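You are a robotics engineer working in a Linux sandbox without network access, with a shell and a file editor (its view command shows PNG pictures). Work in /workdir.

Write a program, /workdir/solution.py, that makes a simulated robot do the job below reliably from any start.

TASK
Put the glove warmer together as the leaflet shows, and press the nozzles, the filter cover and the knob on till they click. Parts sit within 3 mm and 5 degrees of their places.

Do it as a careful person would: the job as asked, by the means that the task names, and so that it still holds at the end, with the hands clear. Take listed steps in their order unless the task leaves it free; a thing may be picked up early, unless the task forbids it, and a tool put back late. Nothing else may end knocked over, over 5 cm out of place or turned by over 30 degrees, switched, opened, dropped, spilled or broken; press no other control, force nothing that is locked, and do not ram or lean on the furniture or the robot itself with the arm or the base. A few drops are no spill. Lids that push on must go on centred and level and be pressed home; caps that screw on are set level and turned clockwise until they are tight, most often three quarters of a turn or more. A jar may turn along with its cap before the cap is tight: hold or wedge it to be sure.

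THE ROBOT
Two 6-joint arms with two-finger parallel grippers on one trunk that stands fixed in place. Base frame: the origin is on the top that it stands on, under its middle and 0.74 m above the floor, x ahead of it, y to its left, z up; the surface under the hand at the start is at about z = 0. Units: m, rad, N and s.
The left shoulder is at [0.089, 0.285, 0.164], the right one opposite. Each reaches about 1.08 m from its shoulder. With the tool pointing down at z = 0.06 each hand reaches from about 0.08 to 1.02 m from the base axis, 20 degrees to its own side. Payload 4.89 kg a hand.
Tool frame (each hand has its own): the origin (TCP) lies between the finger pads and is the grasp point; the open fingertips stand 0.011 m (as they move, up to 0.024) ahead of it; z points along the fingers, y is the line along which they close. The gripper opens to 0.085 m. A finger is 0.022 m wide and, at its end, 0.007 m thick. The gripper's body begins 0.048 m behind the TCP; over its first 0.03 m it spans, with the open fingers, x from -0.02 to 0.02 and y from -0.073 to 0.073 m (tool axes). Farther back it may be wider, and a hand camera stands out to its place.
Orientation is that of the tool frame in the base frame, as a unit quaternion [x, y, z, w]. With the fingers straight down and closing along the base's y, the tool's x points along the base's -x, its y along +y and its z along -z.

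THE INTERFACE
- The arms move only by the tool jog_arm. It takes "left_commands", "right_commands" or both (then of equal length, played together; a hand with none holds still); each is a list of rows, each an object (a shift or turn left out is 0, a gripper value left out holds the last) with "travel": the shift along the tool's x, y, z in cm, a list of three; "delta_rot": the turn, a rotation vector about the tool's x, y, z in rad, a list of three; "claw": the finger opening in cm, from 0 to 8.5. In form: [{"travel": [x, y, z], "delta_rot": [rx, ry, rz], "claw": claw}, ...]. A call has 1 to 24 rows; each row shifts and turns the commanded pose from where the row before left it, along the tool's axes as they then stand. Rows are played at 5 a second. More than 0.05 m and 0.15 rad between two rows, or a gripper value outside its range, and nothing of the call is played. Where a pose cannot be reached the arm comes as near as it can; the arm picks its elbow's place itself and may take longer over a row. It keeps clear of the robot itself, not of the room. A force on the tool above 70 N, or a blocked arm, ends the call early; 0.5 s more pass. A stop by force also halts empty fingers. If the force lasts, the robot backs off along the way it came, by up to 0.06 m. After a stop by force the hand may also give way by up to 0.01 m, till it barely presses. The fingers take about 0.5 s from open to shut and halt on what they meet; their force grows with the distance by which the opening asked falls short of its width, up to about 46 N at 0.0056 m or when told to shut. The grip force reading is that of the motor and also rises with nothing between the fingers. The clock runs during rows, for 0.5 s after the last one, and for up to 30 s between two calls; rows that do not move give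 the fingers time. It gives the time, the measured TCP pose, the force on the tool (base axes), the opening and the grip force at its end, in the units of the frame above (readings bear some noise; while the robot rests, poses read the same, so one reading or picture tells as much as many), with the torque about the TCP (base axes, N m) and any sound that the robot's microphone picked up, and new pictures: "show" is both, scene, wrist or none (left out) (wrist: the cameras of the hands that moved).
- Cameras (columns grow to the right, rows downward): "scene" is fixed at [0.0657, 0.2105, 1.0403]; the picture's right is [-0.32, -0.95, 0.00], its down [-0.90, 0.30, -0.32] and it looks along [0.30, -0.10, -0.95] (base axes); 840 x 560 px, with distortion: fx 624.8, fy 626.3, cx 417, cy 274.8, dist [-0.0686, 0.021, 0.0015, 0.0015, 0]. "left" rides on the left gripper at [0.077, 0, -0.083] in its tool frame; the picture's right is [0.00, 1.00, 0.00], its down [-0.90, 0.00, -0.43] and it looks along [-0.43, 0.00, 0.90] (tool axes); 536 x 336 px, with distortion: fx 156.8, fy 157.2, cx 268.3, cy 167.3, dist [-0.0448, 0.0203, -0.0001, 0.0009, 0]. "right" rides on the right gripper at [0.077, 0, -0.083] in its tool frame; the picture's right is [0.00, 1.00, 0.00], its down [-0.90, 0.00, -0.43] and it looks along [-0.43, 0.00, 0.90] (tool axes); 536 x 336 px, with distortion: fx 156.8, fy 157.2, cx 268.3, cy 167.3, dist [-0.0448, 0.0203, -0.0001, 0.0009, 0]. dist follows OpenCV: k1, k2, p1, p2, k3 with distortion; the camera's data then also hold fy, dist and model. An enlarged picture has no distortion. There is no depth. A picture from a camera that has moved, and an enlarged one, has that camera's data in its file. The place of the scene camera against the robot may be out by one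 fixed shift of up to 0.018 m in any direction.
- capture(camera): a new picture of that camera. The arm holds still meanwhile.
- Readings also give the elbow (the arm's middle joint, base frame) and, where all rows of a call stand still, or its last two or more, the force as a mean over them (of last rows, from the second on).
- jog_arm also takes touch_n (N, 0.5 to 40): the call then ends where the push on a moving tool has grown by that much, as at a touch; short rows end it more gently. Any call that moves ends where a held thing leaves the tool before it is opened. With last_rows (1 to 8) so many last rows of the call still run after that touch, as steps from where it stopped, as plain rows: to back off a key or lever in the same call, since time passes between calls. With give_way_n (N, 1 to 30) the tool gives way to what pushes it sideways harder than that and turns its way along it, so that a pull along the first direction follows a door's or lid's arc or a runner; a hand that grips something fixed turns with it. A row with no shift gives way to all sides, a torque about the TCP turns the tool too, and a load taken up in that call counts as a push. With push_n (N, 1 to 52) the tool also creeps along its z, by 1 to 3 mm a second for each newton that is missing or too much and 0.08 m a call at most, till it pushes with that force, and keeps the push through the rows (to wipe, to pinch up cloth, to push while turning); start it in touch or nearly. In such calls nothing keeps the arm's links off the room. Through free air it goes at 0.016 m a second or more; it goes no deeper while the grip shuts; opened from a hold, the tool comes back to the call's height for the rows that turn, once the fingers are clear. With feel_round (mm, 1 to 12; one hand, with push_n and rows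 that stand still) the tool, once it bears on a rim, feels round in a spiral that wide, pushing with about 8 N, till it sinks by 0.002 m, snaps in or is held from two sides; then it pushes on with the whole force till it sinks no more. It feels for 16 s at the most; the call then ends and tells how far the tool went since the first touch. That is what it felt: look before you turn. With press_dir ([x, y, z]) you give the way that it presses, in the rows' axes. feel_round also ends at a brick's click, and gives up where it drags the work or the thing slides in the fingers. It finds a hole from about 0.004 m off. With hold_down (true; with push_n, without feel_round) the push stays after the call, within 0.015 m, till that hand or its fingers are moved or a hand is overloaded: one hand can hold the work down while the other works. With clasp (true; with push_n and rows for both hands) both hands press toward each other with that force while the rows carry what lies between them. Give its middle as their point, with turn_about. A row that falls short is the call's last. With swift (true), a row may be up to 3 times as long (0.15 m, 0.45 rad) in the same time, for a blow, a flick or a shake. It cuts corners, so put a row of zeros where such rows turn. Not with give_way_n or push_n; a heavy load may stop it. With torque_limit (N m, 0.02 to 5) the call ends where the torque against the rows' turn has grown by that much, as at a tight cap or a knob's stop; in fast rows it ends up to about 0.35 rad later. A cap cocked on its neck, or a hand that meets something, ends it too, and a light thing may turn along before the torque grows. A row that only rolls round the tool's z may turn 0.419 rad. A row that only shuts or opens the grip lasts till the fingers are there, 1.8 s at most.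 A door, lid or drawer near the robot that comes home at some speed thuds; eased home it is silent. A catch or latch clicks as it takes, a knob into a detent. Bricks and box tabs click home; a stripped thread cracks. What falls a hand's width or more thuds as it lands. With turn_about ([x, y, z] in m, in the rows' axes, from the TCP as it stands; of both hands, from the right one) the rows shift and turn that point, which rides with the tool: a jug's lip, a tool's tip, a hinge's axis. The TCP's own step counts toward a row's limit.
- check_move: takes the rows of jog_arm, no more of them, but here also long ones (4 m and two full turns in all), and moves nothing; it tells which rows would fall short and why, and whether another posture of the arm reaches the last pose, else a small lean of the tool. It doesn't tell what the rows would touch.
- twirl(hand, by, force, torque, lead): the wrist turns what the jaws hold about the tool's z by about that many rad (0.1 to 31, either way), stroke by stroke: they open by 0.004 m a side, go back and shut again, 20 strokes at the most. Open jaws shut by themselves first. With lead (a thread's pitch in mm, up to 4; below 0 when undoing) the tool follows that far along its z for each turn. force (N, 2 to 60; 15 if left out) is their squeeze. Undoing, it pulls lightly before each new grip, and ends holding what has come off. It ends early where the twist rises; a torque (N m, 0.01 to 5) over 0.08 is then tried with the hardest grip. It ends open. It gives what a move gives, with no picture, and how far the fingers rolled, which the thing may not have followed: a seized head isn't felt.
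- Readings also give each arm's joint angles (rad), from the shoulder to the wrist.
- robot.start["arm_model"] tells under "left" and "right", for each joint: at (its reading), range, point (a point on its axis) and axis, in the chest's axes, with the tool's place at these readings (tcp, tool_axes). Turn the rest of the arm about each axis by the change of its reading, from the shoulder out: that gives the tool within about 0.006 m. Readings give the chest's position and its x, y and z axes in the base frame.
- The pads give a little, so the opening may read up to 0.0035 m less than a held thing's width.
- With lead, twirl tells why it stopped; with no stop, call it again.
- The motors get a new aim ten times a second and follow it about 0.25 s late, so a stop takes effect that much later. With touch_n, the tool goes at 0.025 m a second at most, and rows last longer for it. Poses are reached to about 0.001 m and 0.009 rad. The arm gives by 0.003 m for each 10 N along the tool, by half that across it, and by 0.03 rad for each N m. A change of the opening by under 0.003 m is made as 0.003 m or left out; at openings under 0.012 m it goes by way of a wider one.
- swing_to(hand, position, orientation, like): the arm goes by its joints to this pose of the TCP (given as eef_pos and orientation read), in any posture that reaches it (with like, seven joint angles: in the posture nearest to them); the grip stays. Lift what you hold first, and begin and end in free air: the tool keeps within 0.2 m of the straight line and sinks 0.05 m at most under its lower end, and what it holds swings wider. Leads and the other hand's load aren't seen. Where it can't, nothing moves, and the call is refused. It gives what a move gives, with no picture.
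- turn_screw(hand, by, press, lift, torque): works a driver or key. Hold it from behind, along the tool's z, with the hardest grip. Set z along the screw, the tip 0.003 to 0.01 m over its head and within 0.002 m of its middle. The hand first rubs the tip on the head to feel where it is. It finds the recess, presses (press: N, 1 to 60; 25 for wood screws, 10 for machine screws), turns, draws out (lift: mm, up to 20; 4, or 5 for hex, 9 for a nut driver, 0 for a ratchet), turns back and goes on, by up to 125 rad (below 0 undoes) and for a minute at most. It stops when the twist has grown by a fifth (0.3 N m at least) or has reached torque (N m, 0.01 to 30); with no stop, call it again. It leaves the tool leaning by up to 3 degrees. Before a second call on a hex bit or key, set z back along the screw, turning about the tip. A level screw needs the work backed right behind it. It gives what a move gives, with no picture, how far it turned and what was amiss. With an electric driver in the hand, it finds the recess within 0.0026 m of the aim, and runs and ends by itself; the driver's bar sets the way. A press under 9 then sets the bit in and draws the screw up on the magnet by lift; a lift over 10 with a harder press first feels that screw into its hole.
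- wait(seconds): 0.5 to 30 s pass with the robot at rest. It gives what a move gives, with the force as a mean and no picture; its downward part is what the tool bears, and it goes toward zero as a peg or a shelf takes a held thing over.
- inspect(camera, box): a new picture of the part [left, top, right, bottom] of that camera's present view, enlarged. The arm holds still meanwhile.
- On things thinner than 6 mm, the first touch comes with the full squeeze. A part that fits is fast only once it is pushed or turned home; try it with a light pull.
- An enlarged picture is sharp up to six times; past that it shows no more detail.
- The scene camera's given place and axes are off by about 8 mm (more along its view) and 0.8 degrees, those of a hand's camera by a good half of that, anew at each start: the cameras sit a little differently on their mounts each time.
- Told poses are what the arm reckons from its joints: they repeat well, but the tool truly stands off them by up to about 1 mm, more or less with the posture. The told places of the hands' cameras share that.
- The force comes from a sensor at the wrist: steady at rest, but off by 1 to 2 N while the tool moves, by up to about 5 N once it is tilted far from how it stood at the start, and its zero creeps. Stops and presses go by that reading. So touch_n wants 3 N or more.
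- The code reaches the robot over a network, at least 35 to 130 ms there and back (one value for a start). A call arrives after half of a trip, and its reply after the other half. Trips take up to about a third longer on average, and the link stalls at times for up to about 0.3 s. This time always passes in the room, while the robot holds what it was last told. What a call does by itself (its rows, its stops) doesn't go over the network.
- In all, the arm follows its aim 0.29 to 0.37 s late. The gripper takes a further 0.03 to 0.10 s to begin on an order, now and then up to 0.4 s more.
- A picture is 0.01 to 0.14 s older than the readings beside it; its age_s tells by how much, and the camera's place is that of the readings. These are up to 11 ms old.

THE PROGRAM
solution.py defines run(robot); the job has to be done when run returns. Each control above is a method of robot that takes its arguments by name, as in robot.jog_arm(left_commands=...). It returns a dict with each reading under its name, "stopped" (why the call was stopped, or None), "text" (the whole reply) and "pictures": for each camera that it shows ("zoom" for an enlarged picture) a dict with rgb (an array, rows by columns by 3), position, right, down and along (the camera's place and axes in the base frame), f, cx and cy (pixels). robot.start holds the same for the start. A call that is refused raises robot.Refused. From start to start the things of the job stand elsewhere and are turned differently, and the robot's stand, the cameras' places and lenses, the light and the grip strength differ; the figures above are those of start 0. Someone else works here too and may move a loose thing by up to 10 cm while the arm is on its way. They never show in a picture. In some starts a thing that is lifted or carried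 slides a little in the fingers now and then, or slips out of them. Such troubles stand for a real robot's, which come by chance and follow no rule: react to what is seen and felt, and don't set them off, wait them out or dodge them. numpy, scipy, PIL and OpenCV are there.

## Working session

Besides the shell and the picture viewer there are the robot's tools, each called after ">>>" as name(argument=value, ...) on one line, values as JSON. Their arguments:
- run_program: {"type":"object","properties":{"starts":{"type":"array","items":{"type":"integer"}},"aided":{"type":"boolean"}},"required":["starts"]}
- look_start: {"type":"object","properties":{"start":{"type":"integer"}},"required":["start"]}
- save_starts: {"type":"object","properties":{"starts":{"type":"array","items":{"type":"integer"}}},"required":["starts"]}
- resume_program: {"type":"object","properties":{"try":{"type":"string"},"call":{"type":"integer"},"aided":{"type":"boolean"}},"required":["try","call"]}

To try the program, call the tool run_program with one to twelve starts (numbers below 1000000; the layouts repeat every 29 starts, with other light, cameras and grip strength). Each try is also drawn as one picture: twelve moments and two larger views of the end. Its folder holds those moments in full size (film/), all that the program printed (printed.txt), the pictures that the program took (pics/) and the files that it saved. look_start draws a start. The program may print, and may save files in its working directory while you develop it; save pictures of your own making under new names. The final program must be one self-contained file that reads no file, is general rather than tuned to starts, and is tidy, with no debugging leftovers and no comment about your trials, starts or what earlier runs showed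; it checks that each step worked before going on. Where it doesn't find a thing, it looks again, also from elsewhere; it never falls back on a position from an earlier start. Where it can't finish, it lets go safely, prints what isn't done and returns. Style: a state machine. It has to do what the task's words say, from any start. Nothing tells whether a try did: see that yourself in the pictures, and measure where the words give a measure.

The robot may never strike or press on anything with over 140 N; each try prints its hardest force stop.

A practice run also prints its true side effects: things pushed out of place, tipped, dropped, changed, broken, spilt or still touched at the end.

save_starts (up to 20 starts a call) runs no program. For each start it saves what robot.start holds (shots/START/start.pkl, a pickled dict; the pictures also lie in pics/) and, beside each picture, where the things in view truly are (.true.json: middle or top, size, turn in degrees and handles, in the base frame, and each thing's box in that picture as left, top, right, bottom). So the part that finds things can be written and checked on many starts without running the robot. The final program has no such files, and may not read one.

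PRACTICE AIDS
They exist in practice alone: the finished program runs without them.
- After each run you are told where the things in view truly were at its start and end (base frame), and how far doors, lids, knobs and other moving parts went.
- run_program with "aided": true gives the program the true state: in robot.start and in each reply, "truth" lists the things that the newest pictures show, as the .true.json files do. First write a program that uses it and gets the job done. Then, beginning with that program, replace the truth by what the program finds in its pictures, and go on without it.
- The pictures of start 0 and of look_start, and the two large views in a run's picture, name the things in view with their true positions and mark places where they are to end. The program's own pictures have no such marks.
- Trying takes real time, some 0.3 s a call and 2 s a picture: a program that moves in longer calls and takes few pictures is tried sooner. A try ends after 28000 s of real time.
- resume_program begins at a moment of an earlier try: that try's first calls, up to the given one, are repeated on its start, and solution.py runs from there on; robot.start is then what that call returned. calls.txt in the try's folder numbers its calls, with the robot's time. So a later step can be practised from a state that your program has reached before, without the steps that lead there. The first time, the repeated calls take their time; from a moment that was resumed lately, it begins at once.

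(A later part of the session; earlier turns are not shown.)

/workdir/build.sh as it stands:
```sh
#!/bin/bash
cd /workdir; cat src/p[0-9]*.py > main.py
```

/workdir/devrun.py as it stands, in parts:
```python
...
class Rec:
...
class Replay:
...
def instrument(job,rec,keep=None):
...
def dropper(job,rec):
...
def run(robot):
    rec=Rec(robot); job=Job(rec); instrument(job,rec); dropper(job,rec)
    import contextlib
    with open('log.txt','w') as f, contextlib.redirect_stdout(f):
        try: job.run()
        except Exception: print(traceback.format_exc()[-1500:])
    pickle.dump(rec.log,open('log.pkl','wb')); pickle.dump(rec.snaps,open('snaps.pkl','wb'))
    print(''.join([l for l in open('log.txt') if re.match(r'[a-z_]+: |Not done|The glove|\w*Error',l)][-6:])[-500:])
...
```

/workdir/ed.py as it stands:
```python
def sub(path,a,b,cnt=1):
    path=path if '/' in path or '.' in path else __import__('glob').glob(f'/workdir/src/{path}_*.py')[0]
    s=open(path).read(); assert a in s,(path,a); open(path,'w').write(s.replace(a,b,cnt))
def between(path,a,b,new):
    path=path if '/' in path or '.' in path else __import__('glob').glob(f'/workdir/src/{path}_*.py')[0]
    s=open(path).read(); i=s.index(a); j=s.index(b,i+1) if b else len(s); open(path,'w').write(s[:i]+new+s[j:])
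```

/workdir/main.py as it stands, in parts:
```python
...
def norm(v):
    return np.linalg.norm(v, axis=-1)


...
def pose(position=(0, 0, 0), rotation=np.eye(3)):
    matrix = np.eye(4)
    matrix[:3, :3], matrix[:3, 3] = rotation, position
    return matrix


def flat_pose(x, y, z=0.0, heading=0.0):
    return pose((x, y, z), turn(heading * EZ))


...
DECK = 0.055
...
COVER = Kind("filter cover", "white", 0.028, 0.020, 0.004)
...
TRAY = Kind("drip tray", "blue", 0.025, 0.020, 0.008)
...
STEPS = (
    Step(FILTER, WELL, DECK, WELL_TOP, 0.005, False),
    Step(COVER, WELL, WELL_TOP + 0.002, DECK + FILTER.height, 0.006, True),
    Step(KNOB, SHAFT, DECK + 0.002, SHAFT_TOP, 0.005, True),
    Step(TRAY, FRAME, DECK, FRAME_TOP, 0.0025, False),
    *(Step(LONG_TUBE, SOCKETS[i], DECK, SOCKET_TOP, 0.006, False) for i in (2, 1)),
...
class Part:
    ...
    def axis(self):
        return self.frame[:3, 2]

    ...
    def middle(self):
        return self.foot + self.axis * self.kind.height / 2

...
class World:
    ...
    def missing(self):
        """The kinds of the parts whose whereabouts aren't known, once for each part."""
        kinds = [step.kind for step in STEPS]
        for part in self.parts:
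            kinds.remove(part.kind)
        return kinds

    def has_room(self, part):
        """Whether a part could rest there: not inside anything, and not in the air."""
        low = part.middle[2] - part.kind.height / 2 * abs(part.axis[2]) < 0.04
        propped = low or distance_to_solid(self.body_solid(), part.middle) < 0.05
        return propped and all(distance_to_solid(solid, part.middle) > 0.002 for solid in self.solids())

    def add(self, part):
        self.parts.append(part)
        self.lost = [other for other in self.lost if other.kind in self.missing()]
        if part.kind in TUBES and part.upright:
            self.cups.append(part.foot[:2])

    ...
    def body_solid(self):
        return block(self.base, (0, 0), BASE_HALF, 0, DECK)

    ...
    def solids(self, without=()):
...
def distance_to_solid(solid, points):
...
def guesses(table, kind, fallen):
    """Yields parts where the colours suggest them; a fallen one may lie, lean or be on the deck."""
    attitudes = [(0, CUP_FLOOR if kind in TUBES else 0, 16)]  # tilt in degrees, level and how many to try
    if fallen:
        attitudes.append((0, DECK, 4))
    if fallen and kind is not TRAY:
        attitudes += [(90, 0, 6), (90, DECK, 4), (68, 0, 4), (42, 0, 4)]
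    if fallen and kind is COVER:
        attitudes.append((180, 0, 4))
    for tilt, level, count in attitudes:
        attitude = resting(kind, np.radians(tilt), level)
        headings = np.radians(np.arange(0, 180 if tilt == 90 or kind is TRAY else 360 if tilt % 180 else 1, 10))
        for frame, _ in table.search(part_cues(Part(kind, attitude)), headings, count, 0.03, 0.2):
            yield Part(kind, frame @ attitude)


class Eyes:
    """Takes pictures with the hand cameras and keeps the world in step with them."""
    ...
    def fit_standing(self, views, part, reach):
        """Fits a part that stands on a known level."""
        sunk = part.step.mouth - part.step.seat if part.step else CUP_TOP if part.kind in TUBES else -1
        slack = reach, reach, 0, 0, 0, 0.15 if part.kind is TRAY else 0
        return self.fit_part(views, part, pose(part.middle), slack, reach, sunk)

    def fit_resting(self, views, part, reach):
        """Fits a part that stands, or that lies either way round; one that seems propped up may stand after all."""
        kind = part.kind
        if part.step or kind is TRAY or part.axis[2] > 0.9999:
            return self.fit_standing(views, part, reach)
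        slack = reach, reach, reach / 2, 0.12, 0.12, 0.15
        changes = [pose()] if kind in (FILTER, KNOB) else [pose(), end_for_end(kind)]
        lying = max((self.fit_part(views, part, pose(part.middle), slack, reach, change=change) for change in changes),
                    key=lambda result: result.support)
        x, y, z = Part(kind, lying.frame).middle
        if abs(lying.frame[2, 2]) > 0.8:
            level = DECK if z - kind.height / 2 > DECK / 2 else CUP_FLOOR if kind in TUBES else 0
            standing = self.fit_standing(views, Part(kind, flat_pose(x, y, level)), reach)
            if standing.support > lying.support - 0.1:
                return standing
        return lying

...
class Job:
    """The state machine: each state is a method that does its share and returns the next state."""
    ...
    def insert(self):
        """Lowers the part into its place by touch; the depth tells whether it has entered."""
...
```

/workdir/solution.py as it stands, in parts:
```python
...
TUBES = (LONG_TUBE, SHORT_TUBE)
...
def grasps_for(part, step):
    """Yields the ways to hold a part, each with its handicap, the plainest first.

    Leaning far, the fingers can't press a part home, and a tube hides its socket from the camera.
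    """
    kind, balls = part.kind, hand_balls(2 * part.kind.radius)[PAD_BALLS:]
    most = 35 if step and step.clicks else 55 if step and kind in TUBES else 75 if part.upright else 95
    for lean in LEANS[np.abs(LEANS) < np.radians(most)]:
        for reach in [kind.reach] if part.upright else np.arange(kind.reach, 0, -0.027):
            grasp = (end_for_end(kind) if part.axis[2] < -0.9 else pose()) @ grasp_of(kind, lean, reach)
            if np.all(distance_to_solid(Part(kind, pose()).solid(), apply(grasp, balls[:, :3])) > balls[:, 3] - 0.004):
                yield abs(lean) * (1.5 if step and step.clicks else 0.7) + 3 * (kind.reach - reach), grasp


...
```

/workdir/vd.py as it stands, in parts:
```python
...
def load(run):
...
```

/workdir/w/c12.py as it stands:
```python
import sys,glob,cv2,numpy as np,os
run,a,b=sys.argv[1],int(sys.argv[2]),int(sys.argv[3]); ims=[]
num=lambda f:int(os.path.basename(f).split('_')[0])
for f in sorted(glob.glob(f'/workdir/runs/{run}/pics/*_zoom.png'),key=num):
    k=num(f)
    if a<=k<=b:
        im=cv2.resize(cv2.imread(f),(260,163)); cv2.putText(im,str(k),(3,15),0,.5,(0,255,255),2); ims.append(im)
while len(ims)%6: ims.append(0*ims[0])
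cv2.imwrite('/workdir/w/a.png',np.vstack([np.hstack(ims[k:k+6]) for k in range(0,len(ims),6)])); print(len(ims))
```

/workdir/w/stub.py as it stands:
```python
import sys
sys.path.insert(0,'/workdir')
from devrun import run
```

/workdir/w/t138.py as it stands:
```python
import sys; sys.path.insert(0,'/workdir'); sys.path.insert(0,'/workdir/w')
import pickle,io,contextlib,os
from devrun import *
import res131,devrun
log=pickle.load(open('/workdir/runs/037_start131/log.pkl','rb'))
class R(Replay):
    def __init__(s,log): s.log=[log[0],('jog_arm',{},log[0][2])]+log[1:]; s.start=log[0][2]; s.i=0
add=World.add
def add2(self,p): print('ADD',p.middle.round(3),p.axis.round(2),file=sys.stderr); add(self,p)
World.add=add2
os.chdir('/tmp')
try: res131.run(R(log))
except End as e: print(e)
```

```bash
cd /workdir && cp w/solution_v34.py solution.py; grep -v "^    #" runs/037_start131/log.txt | cut -c1-150 | head -30; sed -i 's/036_start131/037_start131/' w/t138.py; python3 w/t138.py; grep -n "align: the place" runs/035_start135/printed.txt | head -1; python3 w/c12.py 035_start135 330 440
```

```text
leaflet [0.4781971  0.04483338]
calibrate [16-49] t=1013.5 cpu 7.8 
plan [50-49] t=1013.5 cpu 0.0 
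search [50-61] t=1031.3 cpu 1.7 
plan [62-61] t=1031.3 cpu 7.0 
make_room [62-61] t=1031.3 cpu 0.0 
search [62-71] t=1055.2 cpu 1.9 
plan [72-71] t=1055.2 cpu 6.7 
make_room: there is no room over the teal nozzle
recover [72-72] t=1066.8 cpu 0.0 
plan [73-72] t=1066.8 cpu 6.6 
make_room [73-72] t=1066.8 cpu 0.0 
search [73-81] t=1079.7 cpu 1.4 
plan [82-81] t=1079.7 cpu 6.6 
make_room [82-90] t=1113.8 cpu 0.7 
search [91-102] t=1129.6 cpu 1.7 
plan [103-102] t=1129.6 cpu 7.1 
make_room [103-102] t=1129.6 cpu 0.0 
search [103-113] t=1156.8 cpu 1.7 
plan [114-113] t=1156.8 cpu 7.2 
make_room [114-122] t=1189.8 cpu 0.3 
search [123-135] t=1211.8 cpu 2.3 
plan [136-135] t=1211.8 cpu 13.5 == teal nozzle right cost 1.3 lean -90 pick -102 at [ 0.128 -0.103  0.019] ASIDE
    STILL?
grasp [142-147] t=1244.0 cpu 0.1 gap 0.0374
set_down [152-153] t=1254.3 cpu 0.0 off 0.9 -0.3 -0.4 rot 0.0 -0.0 -0.1 F [ 1.2 -1.   0.6] -> RELEASE
plan [158-157] t=1258.5 cpu 0.2 == teal nozzle right cost 3.0 lean -30 pick -134 at [ 0.248 -0.161  0.019] 
    STILL?
grasp [164-169] t=1275.6 cpu 0.1 gap 0.0374
insert [176-178] t=1287.9 cpu 0.0 off 0.1 0.1 8.4 rot -0.2 0.0 0.0 F [ 1.6 -1.2  0.6] -> PRESS
make_room: there is no room over the teal nozzle
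The glove warmer is put together.

1:align: the place of the short tube can't be made out
30ADD [ 0.064 -0.007  0.022] [0.23 0.97 0.02]
ADD [ 0.062 -0.009  0.019] [ 0.19  0.84 -0.5 ]
ADD [ 0.065 -0.008  0.017] [0.23 0.97 0.03]
ADD [ 0.098 -0.044  0.017] [0.21 0.98 0.04]
ADD [ 0.1   -0.043  0.018] [0.22 0.98 0.03]
ADD [ 0.133 -0.079  0.019] [0.21 0.98 0.  ]
```

View /workdir/w/a.png

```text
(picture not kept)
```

```bash
cd /workdir; cmp solution.py w/solution_v34.py && echo "solution = tested version"; grep -h "== .* tube" runs/0[23]*/log.txt | grep -v ASIDE | sed 's/.*== \([a-z]* tube\).*lean \(-\?[0-9]*\) .*/\1 \2/' | sort | uniq -c; grep -l "tube .* lean 50 " runs/0[23]*/log.txt | head; for f in $(grep -l "tube .* lean 50 " runs/0[23]*/log.txt | head -6); do echo $f; grep -A9 "tube .* lean 50 " $f | grep "base(\|^align\|==" | cut -c1-130 | head -4; done; grep -l "DROP-DRAG" runs/*/log.txt | tr '\n' ' '
```

```text
solution = tested version
      1 long tube -10
      1 long tube -20
      3 long tube -30
      1 long tube -40
    136 long tube 0
      3 long tube 50
      4 short tube -10
     15 short tube -20
      4 short tube -30
      3 short tube -40
     13 short tube 0
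     52 short tube 10
     32 short tube 20
     13 short tube 30
      6 short tube 40
      6 short tube 50
      1 short tube 60
      5 short tube 70
runs/020_start34/log.txt
runs/024_start34/log.txt
runs/029_start57/log.txt
runs/030_start58/log.txt
runs/030_start77/log.txt
runs/031_start86/log.txt
runs/032_start92/log.txt
runs/020_start34/log.txt
plan [267-266] t=402.6 cpu 0.4 == short tube left cost 1.7 lean 50 pick 150 at [0.175 0.38  0.006] 
plan [270-269] t=410.8 cpu 0.4 == short tube left cost 2.4 lean -40 pick -40 at [0.175 0.38  0.006] 
plan [272-271] t=420.3 cpu 0.4 == short tube left cost 2.5 lean 70 pick 170 at [0.175 0.38  0.006] 
plan [274-273] t=427.8 cpu 0.4 == short tube left cost 3.0 lean 40 pick 130 at [0.175 0.38  0.006] 
runs/024_start34/log.txt
plan [382-381] t=546.1 cpu 0.2 == short tube left cost 2.6 lean 50 pick 140 at [0.176 0.381 0.006] 
    #386 base(1) sup 0.00 sight 0.00 moved 0.0 0.0 yaw -87.93 | err -1.3 0.3 yaw -88.0
    #396 base(1) sup 1.00 sight 0.13 moved -0.2 -0.1 yaw -87.91 | err -1.4 0.1 yaw -88.0
    #403 base(1) sup 0.00 sight 0.00 moved 0.0 0.0 yaw -87.91 | err -1.4 0.1 yaw -88.0
runs/029_start57/log.txt
plan [289-288] t=442.7 cpu 0.3 == short tube left cost 2.2 lean 50 pick 150 at [0.177 0.371 0.006] 
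    #292 base(1) sup 0.00 sight 0.00 moved 0.0 0.0 yaw -92.82 | err 0.1 1.2 yaw -93.0
    #302 base(1) sup 1.00 sight 0.08 moved 0.1 0.5 yaw -92.82 | err 0.2 1.6 yaw -93.0
    #309 base(1) sup 0.00 sight 0.00 moved 0.0 0.0 yaw -92.82 | err 0.2 1.6 yaw -93.0
runs/030_start58/log.txt
plan [299-298] t=494.9 cpu 0.3 == long tube left cost 3.1 lean 50 pick 179 at [0.597 0.541 0.016] 
    #301 base(1) sup 0.00 sight 0.00 moved 0.0 0.0 yaw -92.82 | err 0.3 -0.4 yaw -93.0
plan [306-305] t=503.3 cpu 0.8 == long tube left cost 2.6 lean -30 pick -177 at [0.451 0.541 0.018] 
    #308 base(1) sup 1.00 sight 0.29 moved 0.6 0.4 yaw -92.67 | err 0.8 -0.1 yaw -93.0
runs/030_start77/log.txt
plan [309-308] t=450.4 cpu 0.2 == short tube left cost 2.8 lean 50 pick 150 at [0.176 0.387 0.006] 
    #312 base(1) sup 0.00 sight 0.00 moved 0.0 0.0 yaw -89.28 | err 3.4 -0.4 yaw -89.0
    #325 base(1) sup 1.00 sight 0.08 moved -1.7 -0.2 yaw -89.32 | err 1.6 -0.5 yaw -89.0
    #332 base(1) sup 0.00 sight 0.00 moved 0.0 0.0 yaw -89.32 | err 1.6 -0.5 yaw -89.0
runs/031_start86/log.txt
plan [288-287] t=399.7 cpu 0.3 == short tube left cost 2.3 lean 50 pick 150 at [0.177 0.371 0.006] 
    #291 base(1) sup 0.00 sight 0.00 moved 0.0 0.0 yaw -92.61 | err -1.0 0.6 yaw -93.0
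    #304 base(1) sup 1.00 sight 0.09 moved 0.3 0.7 yaw -92.61 | err -0.6 1.4 yaw -93.0
    #311 base(1) sup 0.00 sight 0.00 moved 0.0 0.0 yaw -92.61 | err -0.6 1.4 yaw -93.0
runs/027_start2/log.txt 
```

```bash
cd /workdir && python3 - <<'EOF'
from ed import *
sub('p6','55 if step and kind in TUBES','45 if step and kind in TUBES')
EOF
./build.sh; echo '{"0":1,"1":1,"2":1,"6":2,"8":1,"10":1,"11":0,"99":1}' > w/drop.json; cp w/stub.py solution.py
```

```text
(no output)
```

>>> run_program(starts=[3,15,19,22], aided=true)

```text
start 3: the program ran to its end; ended at 1811 s after 1139 calls; force stops 0; side effects: none; picture: runs/038_start3/film.png
truly, at the start (base frame, m): warmer base middle [0.239, 0.141, 0.04], turned -104.0 degrees; short tube middle [0.219, 0.365, 0.056], turned -87.0 degrees; long tube middle [0.416, 0.375, 0.083], turned -87.0 degrees; long tube middle [0.35, 0.372, 0.083], turned -87.0 degrees; short tube middle [0.285, 0.369, 0.056], turned -87.0 degrees; air filter middle [0.215, 0.467, 0.014], turned -70.0 degrees; drip tray middle [0.416, 0.001, 0.01], turned -81.0 degrees; nozzle middle [0.362, -0.131, 0.024], turned -96.0 degrees; nozzle middle [0.241, -0.088, 0.03], turned -79.0 degrees; nozzle middle [0.424, -0.124, 0.03], turned -73.0 degrees; nozzle middle [0.299, -0.109, 0.024], turned -95.0 degrees; filter cover middle [0.335, 0.509, 0.01], turned -95.0 degrees; timer knob middle [0.461, -0.193, 0.01], turned -129.0 degrees; leaflet middle [0.594, 0.167, 0.133], turned -91.0 degrees; tube holder middle [0.317, 0.37, 0.011], turned -87.0 degrees; leaflet middle [0.851, 0.15, 0.133], turned 90.0 degrees
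truly, at the end (base frame, m): warmer base middle [0.239, 0.141, 0.04], turned -104.0 degrees; short tube middle [0.253, 0.024, 0.105], turned -150.0 degrees; long tube middle [0.27, 0.095, 0.132], turned -142.0 degrees; long tube middle [0.288, 0.167, 0.132], turned -129.0 degrees; short tube middle [0.306, 0.239, 0.105], turned -5.0 degrees; drip tray middle [0.202, 0.142, 0.065], turned -104.0 degrees; nozzle middle [0.306, 0.239, 0.165], turned -65.0 degrees; nozzle middle [0.27, 0.095, 0.225], turned 25.0 degrees; nozzle middle [0.287, 0.167, 0.225], turned -37.0 degrees; nozzle middle [0.253, 0.024, 0.164], turned -130.0 degrees; filter cover middle [0.228, 0.247, 0.079], turned -154.0 degrees; timer knob middle [0.179, 0.045, 0.067], turned -7.0 degrees; leaflet middle [0.595, 0.167, 0.133], turned -91.0 degrees
search: the orange nozzle isn't in sight
grasp: something is in the fingers' way to the orange nozzle
approach: the teal nozzle has been moved
carry: dropped on purpose
carry: dropped on purpose
The glove warmer is put together.

start 15: the program ran to its end; ended at 1639 s after 1016 calls; force stops 0; side effects: none; picture: runs/038_start15/film.png
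truly, at the start (base frame, m): warmer base middle [0.251, 0.139, 0.04], turned -97.0 degrees; short tube middle [0.187, 0.374, 0.056], turned -85.0 degrees; long tube middle [0.385, 0.389, 0.083], turned -85.0 degrees; long tube middle [0.319, 0.384, 0.083], turned -85.0 degrees; short tube middle [0.253, 0.379, 0.056], turned -85.0 degrees; air filter middle [0.273, 0.527, 0.014], turned -69.0 degrees; drip tray middle [0.411, -0.043, 0.01], turned -93.0 degrees; nozzle middle [0.143, -0.062, 0.024], turned -82.0 degrees; nozzle middle [0.218, -0.087, 0.03], turned -83.0 degrees; nozzle middle [0.307, -0.151, 0.03], turned -55.0 degrees; nozzle middle [0.291, -0.06, 0.024], turned -97.0 degrees; filter cover middle [0.355, 0.5, 0.01], turned -97.0 degrees; timer knob middle [0.285, -0.255, 0.01], turned -56.0 degrees; leaflet middle [0.578, 0.04, 0.133], turned -92.0 degrees; tube holder middle [0.286, 0.381, 0.011], turned -85.0 degrees
truly, at the end (base frame, m): warmer base middle [0.251, 0.139, 0.04], turned -97.0 degrees; short tube middle [0.279, 0.024, 0.105], turned -141.0 degrees; long tube middle [0.287, 0.097, 0.132], turned -142.0 degrees; long tube middle [0.296, 0.171, 0.132], turned -128.0 degrees; short tube middle [0.305, 0.245, 0.105], turned 147.0 degrees; air filter middle [0.228, 0.242, 0.069], turned -80.0 degrees; drip tray middle [0.213, 0.136, 0.065], turned -97.0 degrees; nozzle middle [0.305, 0.244, 0.164], turned -109.0 degrees; nozzle middle [0.287, 0.097, 0.225], turned 85.0 degrees; nozzle middle [0.296, 0.171, 0.225], turned -19.0 degrees; nozzle middle [0.279, 0.024, 0.164], turned -87.0 degrees; filter cover middle [0.227, 0.243, 0.079], turned -148.0 degrees; timer knob middle [0.203, 0.036, 0.067], turned 134.0 degrees
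carry: dropped on purpose
carry: dropped on purpose
verify: the orange nozzle isn't where it was put
carry: dropped on purpose
carry: dropped on purpose
The glove warmer is put together.

start 19: the program ran to its end; ended at 1423 s after 797 calls; force stops 0; side effects: none; picture: runs/038_start19/film.png
truly, at the start (base frame, m): warmer base middle [0.285, 0.141, 0.04], turned -89.0 degrees; short tube middle [0.174, 0.386, 0.056], turned -96.0 degrees; long tube middle [0.371, 0.366, 0.083], turned -96.0 degrees; long tube middle [0.306, 0.372, 0.083], turned -96.0 degrees; short tube middle [0.24, 0.379, 0.056], turned -96.0 degrees; air filter middle [0.235, 0.494, 0.014], turned -122.0 degrees; drip tray middle [0.399, -0.084, 0.01], turned -89.0 degrees; nozzle middle [0.255, -0.09, 0.03], turned -75.0 degrees; nozzle middle [0.32, -0.122, 0.03], turned -94.0 degrees; nozzle middle [0.323, -0.061, 0.024], turned -94.0 degrees; filter cover middle [0.395, 0.495, 0.01], turned -103.0 degrees; timer knob middle [0.278, -0.206, 0.01], turned -72.0 degrees; leaflet middle [0.595, 0.073, 0.133], turned -93.0 degrees; leaflet middle [0.851, 0.15, 0.133], turned 90.0 degrees
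truly, at the end (base frame, m): warmer base middle [0.285, 0.141, 0.04], turned -89.0 degrees; short tube middle [0.174, 0.386, 0.056], turned -96.0 degrees; long tube middle [0.371, 0.366, 0.083], turned -96.0 degrees; long tube middle [0.306, 0.372, 0.083], turned -96.0 degrees; short tube middle [0.24, 0.379, 0.056], turned -96.0 degrees; air filter middle [0.248, 0.239, 0.069], turned 136.0 degrees; drip tray middle [0.399, -0.084, 0.01], turned -89.0 degrees; nozzle middle [0.255, -0.09, 0.03], turned -75.0 degrees; nozzle middle [0.32, -0.122, 0.03], turned -94.0 degrees; nozzle middle [0.323, -0.061, 0.024], turned -94.0 degrees; filter cover middle [0.426, -0.292, 0.028], turned -175.0 degrees; timer knob middle [0.278, -0.206, 0.01], turned -72.0 degrees
align: the filter cover can't be made out between the fingers
align: the filter cover can't be made out between the fingers
align: the filter cover can't be made out between the fingers
insert: the filter cover doesn't go in
verify: the filter cover isn't where it was put
Not done: filter cover, timer knob, drip tray, long tube, long tube, short tube, short tube, orange nozzle, orange nozzle, teal nozzle, teal nozzle.

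start 22: the program ran to its end; ended at 1201 s after 808 calls; force stops 0; side effects: none; picture: runs/038_start22/film.png
truly, at the start (base frame, m): warmer base middle [0.246, 0.143, 0.04], turned -97.0 degrees; short tube middle [0.205, 0.383, 0.056], turned -93.0 degrees; long tube middle [0.403, 0.372, 0.083], turned -93.0 degrees; long tube middle [0.337, 0.376, 0.083], turned -93.0 degrees; short tube middle [0.271, 0.379, 0.056], turned -93.0 degrees; air filter middle [0.227, 0.512, 0.014], turned -114.0 degrees; drip tray middle [0.412, -0.03, 0.01], turned -122.0 degrees; nozzle middle [0.335, -0.177, 0.024], turned -55.0 degrees; nozzle middle [0.204, -0.065, 0.03], turned -93.0 degrees; nozzle middle [0.412, -0.135, 0.03], turned -103.0 degrees; nozzle middle [0.299, -0.104, 0.024], turned -118.0 degrees; filter cover middle [0.432, 0.479, 0.01], turned -121.0 degrees; timer knob middle [0.459, -0.207, 0.01], turned -92.0 degrees; leaflet middle [0.596, 0.042, 0.133], turned -91.0 degrees; leaflet middle [0.851, 0.15, 0.133], turned 90.0 degrees; tube holder middle [0.304, 0.378, 0.011], turned -93.0 degrees
truly, at the end (base frame, m): warmer base middle [0.246, 0.143, 0.04], turned -97.0 degrees; short tube middle [0.273, 0.027, 0.105], turned -160.0 degrees; long tube middle [0.282, 0.101, 0.132], turned -140.0 degrees; long tube middle [0.292, 0.174, 0.132], turned -139.0 degrees; short tube middle [0.302, 0.247, 0.105], turned -70.0 degrees; drip tray middle [0.208, 0.139, 0.065], turned -97.0 degrees; nozzle middle [0.301, 0.247, 0.164], turned -42.0 degrees; nozzle middle [0.282, 0.101, 0.225], turned -100.0 degrees; nozzle middle [0.292, 0.174, 0.225], turned -81.0 degrees; nozzle middle [0.273, 0.027, 0.164], turned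 -99.0 degrees; filter cover middle [0.223, 0.247, 0.079], turned -152.0 degrees; timer knob middle [0.197, 0.04, 0.067], turned -53.0 degrees
insert: the drip tray doesn't go in
carry: dropped on purpose
carry: dropped on purpose
carry: dropped on purpose
carry: dropped on purpose
The glove warmer is put together.
```

```bash
cd /workdir && cp w/solution_v34.py solution.py; for f in runs/038_*/log.txt; do echo $f; grep "DROP\|^[a-z_]*: \|^make_room\|Not done\|The glove\|Error" $f | grep -v "dropped on purpose" | grep -v "^make_room \[\([0-9]*\)-.*cpu 0.0" | cut -c1-125; done
```

```text
runs/038_start15/log.txt
    DROP air filter at [0.317 0.543 0.163]
    DROP filter cover at [0.381 0.482 0.15 ]
    DROP timer knob at [ 0.298 -0.207  0.114]
approach: the timer knob isn't where it was
    DROP-DRAG [ 0.281 -0.245  0.017] [-0.55  0.83 -0.08] [0.05 0.   0.  ]
make_room [228-234] t=383.4 cpu 0.2 
approach: the orange nozzle has been moved
    DROP short tube at [0.331 0.339 0.222]
    DROP-DRAG [0.412 0.311 0.015] [ 0.74 -0.67 -0.01] [-0.   -0.05  0.  ]
make_room [460-465] t=751.2 cpu 0.9 
    DROP-DRAG [0.412 0.273 0.016] [ 0.74 -0.67  0.02] [-0.   -0.05  0.  ]
make_room [523-528] t=847.4 cpu 0.9 
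    DROP orange nozzle at [ 0.235 -0.067  0.15 ]
    DROP-DRAG [ 0.184 -0.092  0.019] [-0.99 -0.15 -0.01] [ 0.035 -0.035  0.   ]
make_room [634-640] t=1038.7 cpu 0.3 
    DROP-DRAG [ 0.22  -0.116  0.02 ] [-0.99 -0.16  0.01] [-0.   -0.05  0.  ]
make_room [703-710] t=1152.7 cpu 0.3 
verify: the orange nozzle isn't where it was put
    DROP teal nozzle at [ 0.17  -0.019  0.151]
    DROP teal nozzle at [ 0.304 -0.045  0.129]
The glove warmer is put together.
runs/038_start19/log.txt
    DROP air filter at [0.242 0.492 0.147]
    DROP filter cover at [0.396 0.494 0.146]
    DROP-DRAG [0.518 0.499 0.011] [ 0.01  0.8  -0.59] [0.05 0.   0.  ]
make_room [154-159] t=257.9 cpu 0.6 
    DROP-DRAG [0.519 0.498 0.013] [-0.24  0.76 -0.6 ] [0.05 0.   0.  ]
make_room [173-178] t=300.9 cpu 0.6 
    DROP-DRAG [0.519 0.497 0.014] [-0.03 -0.55 -0.83] [0.05 0.   0.  ]
make_room [191-196] t=337.0 cpu 0.6 
    DROP-DRAG [0.517 0.498 0.012] [-0.31  0.69 -0.65] [0.05 0.   0.  ]
make_room [209-214] t=372.7 cpu 0.6 
    DROP-DRAG [0.517 0.496 0.013] [-0.07 -0.6  -0.8 ] [0.05 0.   0.  ]
make_room [227-232] t=405.8 cpu 0.6 
    DROP-DRAG [0.519 0.497 0.013] [ 0.03  0.69 -0.72] [0.05 0.   0.  ]
make_room [245-250] t=439.5 cpu 0.7 
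    DROP-DRAG [0.518 0.499 0.011] [-0.35  0.63 -0.69] [0.05 0.   0.  ]
make_room [263-268] t=473.9 cpu 0.6 
grasp: something is in the fingers' way to the filter cover
    DROP-DRAG [0.342 0.542 0.027] [-0.92  0.38 -0.03] [0.05 0.   0.  ]
make_room [329-334] t=613.3 cpu 0.8 
approach: the filter cover isn't where it was
    DROP-DRAG [0.519 0.354 0.014] [ 0.09 -0.44 -0.89] [0.   0.05 0.  ]
make_room [404-409] t=737.9 cpu 0.8 
    DROP-DRAG [0.519 0.353 0.011] [-0.02 -0.6  -0.8 ] [0.   0.05 0.  ]
make_room [422-427] t=773.0 cpu 0.8 
    DROP-DRAG [0.518 0.354 0.014] [-0.09  0.56 -0.82] [0.   0.05 0.  ]
make_room [440-445] t=809.0 cpu 0.8 
    DROP-DRAG [0.52  0.353 0.014] [ 0.43 -0.56 -0.71] [0.   0.05 0.  ]
make_room [458-463] t=848.0 cpu 0.8 
    DROP-DRAG [0.52  0.354 0.011] [ 0.03  0.62 -0.79] [0.   0.05 0.  ]
make_room [477-482] t=891.4 cpu 0.8 
    DROP-DRAG [0.52  0.353 0.012] [ 0.06 -0.57 -0.82] [0.   0.05 0.  ]
make_room [497-502] t=936.1 cpu 0.8 
    DROP-DRAG [0.519 0.354 0.012] [-0.14 -0.53 -0.84] [0.   0.05 0.  ]
make_room [515-520] t=972.5 cpu 0.8 
    DROP-DRAG [0.52  0.353 0.012] [-0.01 -0.58 -0.81] [0.   0.05 0.  ]
make_room [533-538] t=1008.3 cpu 0.8 
    DROP-DRAG [0.519 0.353 0.011] [-0.08 -0.66 -0.75] [0.   0.05 0.  ]
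make_room [551-556] t=1043.9 cpu 0.8 
grasp: something is in the fingers' way to the filter cover
align: the filter cover can't be made out between the fingers
align: the filter cover can't be made out between the fingers
align: the filter cover can't be made out between the fingers
insert: the filter cover doesn't go in
verify: the filter cover isn't where it was put
    DROP-DRAG [0.25  0.5   0.013] [ 0.24 -0.5  -0.83] [0.05 0.   0.  ]
make_room [730-735] t=1318.5 cpu 0.3 
Not done: filter cover, timer knob, drip tray, long tube, long tube, short tube, short tube, orange nozzle, orange nozzle, te
runs/038_start22/log.txt
    DROP air filter at [0.257 0.478 0.129]
    DROP filter cover at [0.436 0.479 0.155]
    DROP timer knob at [ 0.422 -0.151  0.116]
insert: the drip tray doesn't go in
    DROP short tube at [0.342 0.34  0.218]
    DROP-DRAG [0.344 0.304 0.015] [ 0.8  -0.59  0.04] [ 0.046 -0.019  0.   ]
make_room [428-433] t=619.3 cpu 0.8 
    DROP-DRAG [0.377 0.289 0.016] [ 0.81 -0.59  0.01] [ 0.046 -0.019  0.   ]
make_room [492-497] t=715.0 cpu 0.9 
    DROP orange nozzle at [ 0.418 -0.077  0.148]
    DROP teal nozzle at [ 0.364 -0.124  0.145]
    DROP teal nozzle at [ 0.303 -0.092  0.116]
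The glove warmer is put together.
runs/038_start3/log.txt
    DROP air filter at [0.259 0.481 0.163]
    DROP filter cover at [0.366 0.475 0.148]
    DROP timer knob at [ 0.421 -0.137  0.117]
    DROP-DRAG [ 0.439 -0.187  0.01 ] [ 0. -0. -1.] [ 0.019 -0.046  0.   ]
make_room [238-243] t=376.7 cpu 1.0 
    DROP short tube at [0.348 0.327 0.214]
    DROP-DRAG [0.304 0.322 0.033] [0.47 0.88 0.09] [0.019 0.046 0.   ]
make_room [534-539] t=829.8 cpu 0.6 
    DROP-DRAG [0.306 0.32  0.034] [-0.56 -0.82 -0.12] [0.019 0.046 0.   ]
make_room [585-590] t=907.1 cpu 1.1 
align: the short tube can't be made out between the fingers
align: the short tube can't be made out between the fingers
align: the short tube can't be made out between the fingers
align: the short tube can't be made out between the fingers
    DROP orange nozzle at [ 0.267 -0.051  0.151]
search: the orange nozzle isn't in sight
    DROP-DRAG [0.479 0.012 0.022] [ 0.34 -0.93  0.15] [-0.05  0.    0.  ]
make_room [881-887] t=1373.8 cpu 0.3 
grasp: something is in the fingers' way to the orange nozzle
approach: the teal nozzle has been moved
    DROP teal nozzle at [ 0.4   -0.068  0.126]
    DROP teal nozzle at [ 0.326 -0.12   0.116]
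    DROP-DRAG [ 0.354 -0.087  0.018] [ 0.57  0.82 -0.01] [0.05 0.   0.  ]
make_room [1079-1085] t=1731.7 cpu 0.3 
The glove warmer is put together.
```

```bash
cd /workdir && cmp solution.py w/solution_v34.py && echo restored; sed -n '/DROP filter cover/,/make_room \[173/p' runs/038_start19/log.txt | cut -c1-135 | head -40; python3 w/c12.py 038_start19 135 200
```

```text
restored
    DROP filter cover at [0.396 0.494 0.146]
carry: dropped on purpose
recover [130-131] t=208.0 cpu 0.0 
plan [132-131] t=208.0 cpu 0.0 
    #142 filter cover sup 0.44 sight 1.00 moved -1.0 -2.0 0.0 tilt 0.0
    #142 filter cover sup 0.44 sight 1.00 moved 0.8 -1.4 0.0 tilt 0.0
search [132-142] t=222.5 cpu 2.2 
plan [143-142] t=222.5 cpu 0.0 
make_room [143-142] t=222.5 cpu 0.0 
    #153 filter cover sup 0.47 sight 1.00 moved -0.9 1.4 0.0 tilt 0.0
search [143-153] t=239.2 cpu 2.0 
plan [154-153] t=239.2 cpu 0.0 
    DROP-DRAG [0.518 0.499 0.011] [ 0.01  0.8  -0.59] [0.05 0.   0.  ]
make_room [154-159] t=257.9 cpu 0.6 
    #172 filter cover sup 0.46 sight 1.00 moved -1.3 1.4 0.0 tilt 0.0
    #172 filter cover sup 0.39 sight 1.00 moved -1.4 -2.2 -14.2 tilt 53.3
search [160-172] t=279.2 cpu 1.9 
plan [173-172] t=279.2 cpu 3.8 
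    DROP-DRAG [0.519 0.498 0.013] [-0.24  0.76 -0.6 ] [0.05 0.   0.  ]
make_room [173-178] t=300.9 cpu 0.6 
18
```

View /workdir/w/a.png

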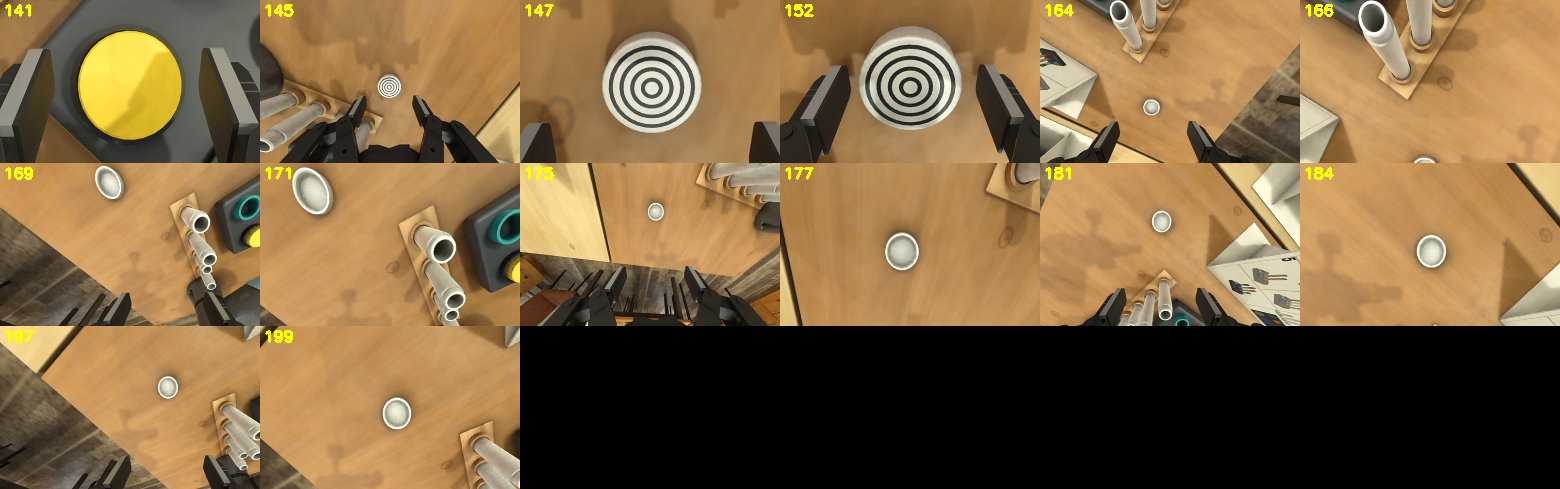

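```bash
cd /workdir && cat > w/col.py <<'EOF'
import sys; sys.path.insert(0,'/workdir')
import pickle,io,contextlib,copy
from devrun import *
for name in sys.argv[1:]:
    rec=Rec(Replay(pickle.load(open(f'/workdir/runs/{name}/log.pkl','rb')))); job=Job(rec); instrument(job,rec); dropper(job,rec)
    out=[]; fp=job.eyes.find_parts
    def find_parts(views,fallen=False):
        if fallen: out.append(copy.deepcopy((views,job.world,job.eyes.ruled_out)))
        return fp(views,fallen)
    job.eyes.find_parts=find_parts
    with contextlib.redirect_stdout(io.StringIO()):
        try: job.run()
        except End as e: print(e,file=sys.stderr)
    pickle.dump(out,open(f'/workdir/w/fall_{name}.pkl','wb')); print(name,len(out))
EOF
export OMP_NUM_THREADS=1 OPENBLAS_NUM_THREADS=1; df -h /workdir | tail -1
(python3 w/col.py 038_start19 038_start22 > w/col0.txt 2>&1 &); python3 w/col.py 038_start3 038_start15; sleep 30; cat w/col0.txt; ls -la w/fall_*
```

```text
/dev/vda        252G   11G   71G  14% /
038_start3 25
038_start15 19
038_start19 26
038_start22 11
-rw-r--r-- 1 agent agent 174520433 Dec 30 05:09 w/fall_038_start15.pkl
-rw-r--r-- 1 agent agent 236802363 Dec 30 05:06 w/fall_038_start19.pkl
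-rw-r--r-- 1 agent agent 100225756 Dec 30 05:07 w/fall_038_start22.pkl
-rw-r--r-- 1 agent agent 224903767 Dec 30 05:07 w/fall_038_start3.pkl
```

```bash
cd /workdir && cat > w/ev.py <<'EOF'
import sys; sys.path.insert(0,'/workdir')
import pickle
from main import *
import main as M
KN={s.kind.name:s.kind for s in STEPS}
for name in sys.argv[1:]:
    for i,(views,w,ruled) in enumerate(pickle.load(open(f'/workdir/w/fall_{name}.pkl','rb'))):
        for p in w.parts+w.lost+ruled:
            p.kind=KN[p.kind.name]
        e=Eyes.__new__(Eyes); e.world=w; e.ruled_out=ruled; n=len(w.parts); miss=w.missing()
        e.find_parts(views,True); T=[t for v in views for t in v.truth]
        s=[]
        for p in w.parts[n:]:
            t=min([t for t in T if t['name'] in p.kind.name],key=lambda t:norm(t['centre']-p.middle),default=None)
            s.append(f"{p.kind.name} z{p.middle[2]*1000:.0f} tilt {np.degrees(np.arccos(np.clip(p.axis[2],-1,1))):.0f}"+(f" (true {t['tilt']} err {1000*norm(t['centre']-p.middle):.0f})" if t else ' (no truth)'))
        print(name[4:],i,views[-1].call,'; '.join(s) or f'none of {[k.name for k in miss]}',flush=True)
EOF
export OMP_NUM_THREADS=1 OPENBLAS_NUM_THREADS=1
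(python3 w/ev.py 038_start19 038_start22 > w/ev_old0.txt 2>&1 &); python3 w/ev.py 038_start3 038_start15 > w/ev_old1.txt 2>&1; sleep 5; pgrep -f ev.py
python3 - <<'EOF'
from ed import *
between('p5','    if fallen:\n        attitudes.append((0, DECK, 4))','    for tilt, level, count in attitudes','''    if fallen and kind is COVER:
        attitudes += [(180, 0, 4), (180, DECK, 4)]
    if fallen:
        attitudes.append((0, DECK, 4))
    if fallen and kind is not TRAY:
        attitudes += [(90, 0, 6), (90, DECK, 4), (68, 0, 4), (42, 0, 4)]
''')
sub('p5','''            standing = self.fit_standing(views, Part(kind, flat_pose(x, y, level)), reach)
''','''            standing = max((self.fit_standing(views, Part(kind, flat_pose(x, y, level) @ change), reach)
                            for change in (changes if kind is COVER else [pose()])), key=lambda result: result.support)
''')
between('p2','    def has_room','    def add(','''    def has_room(self, part):
        """Whether a part could rest there: not in the table or inside anything, and not in the air."""
        low = part.middle[2] - part.kind.height / 2 * abs(part.axis[2])
        propped = low < 0.04 or distance_to_solid(self.body_solid(), part.middle) < 0.05
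        return propped and low > part.kind.radius * norm(part.axis[:2]) - 0.009 and all(
            distance_to_solid(solid, part.middle) > 0.002 for solid in self.solids())

''')
EOF
./build.sh; awk 'length>120' main.py
(python3 w/ev.py 038_start19 038_start22 > w/ev_new0.txt 2>&1 &); python3 w/ev.py 038_start3 038_start15 > w/ev_new1.txt 2>&1; sleep 10
cat w/ev_old0.txt w/ev_old1.txt > w/ev_old.txt; cat w/ev_new0.txt w/ev_new1.txt > w/ev_new.txt; wc -l w/ev_old.txt w/ev_new.txt;  diff w/ev_old.txt w/ev_new.txt | grep -c '^>' ; grep start19 w/ev_new.txt | cut -c9-90; diff <(grep -v start19 w/ev_old.txt) <(grep -v start19 w/ev_new.txt)
```

```text
  81 w/ev_old.txt
  81 w/ev_new.txt
 162 total
24
0 84 air filter z14 tilt 0 (true 0 err 1)
1 142 filter cover z10 tilt 180 (no truth)
2 153 filter cover z10 tilt 180 (no truth)
3 172 filter cover z10 tilt 180 (no truth)
4 190 filter cover z10 tilt 180 (no truth)
5 208 filter cover z10 tilt 180 (no truth)
6 226 filter cover z10 tilt 180 (no truth)
7 244 filter cover z10 tilt 180 (no truth)
8 262 filter cover z10 tilt 180 (no truth)
9 281 filter cover z10 tilt 180 (no truth)
10 328 filter cover z27 tilt 92 (true 90 err 2)
11 346 filter cover z10 tilt 180 (no truth)
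12 393 filter cover z10 tilt 180 (true 180 err 0)
13 403 filter cover z10 tilt 180 (true 180 err 0)
14 421 filter cover z10 tilt 180 (true 180 err 1)
15 439 filter cover z10 tilt 180 (true 180 err 1)
16 457 filter cover z10 tilt 180 (true 180 err 1)
17 476 filter cover z10 tilt 180 (true 180 err 1)
18 496 filter cover z10 tilt 180 (true 180 err 1)
19 514 filter cover z10 tilt 180 (true 180 err 1)
20 532 filter cover z10 tilt 180 (true 180 err 0)
21 550 filter cover z10 tilt 180 (true 180 err 1)
22 568 filter cover z10 tilt 180 (true 180 err 1)
23 719 filter cover z10 tilt 180 (true 180 err 1)
24 729 filter cover z10 tilt 180 (true 180 err 0)
25 746 filter cover z10 tilt 180 (true 180 err 1)
```

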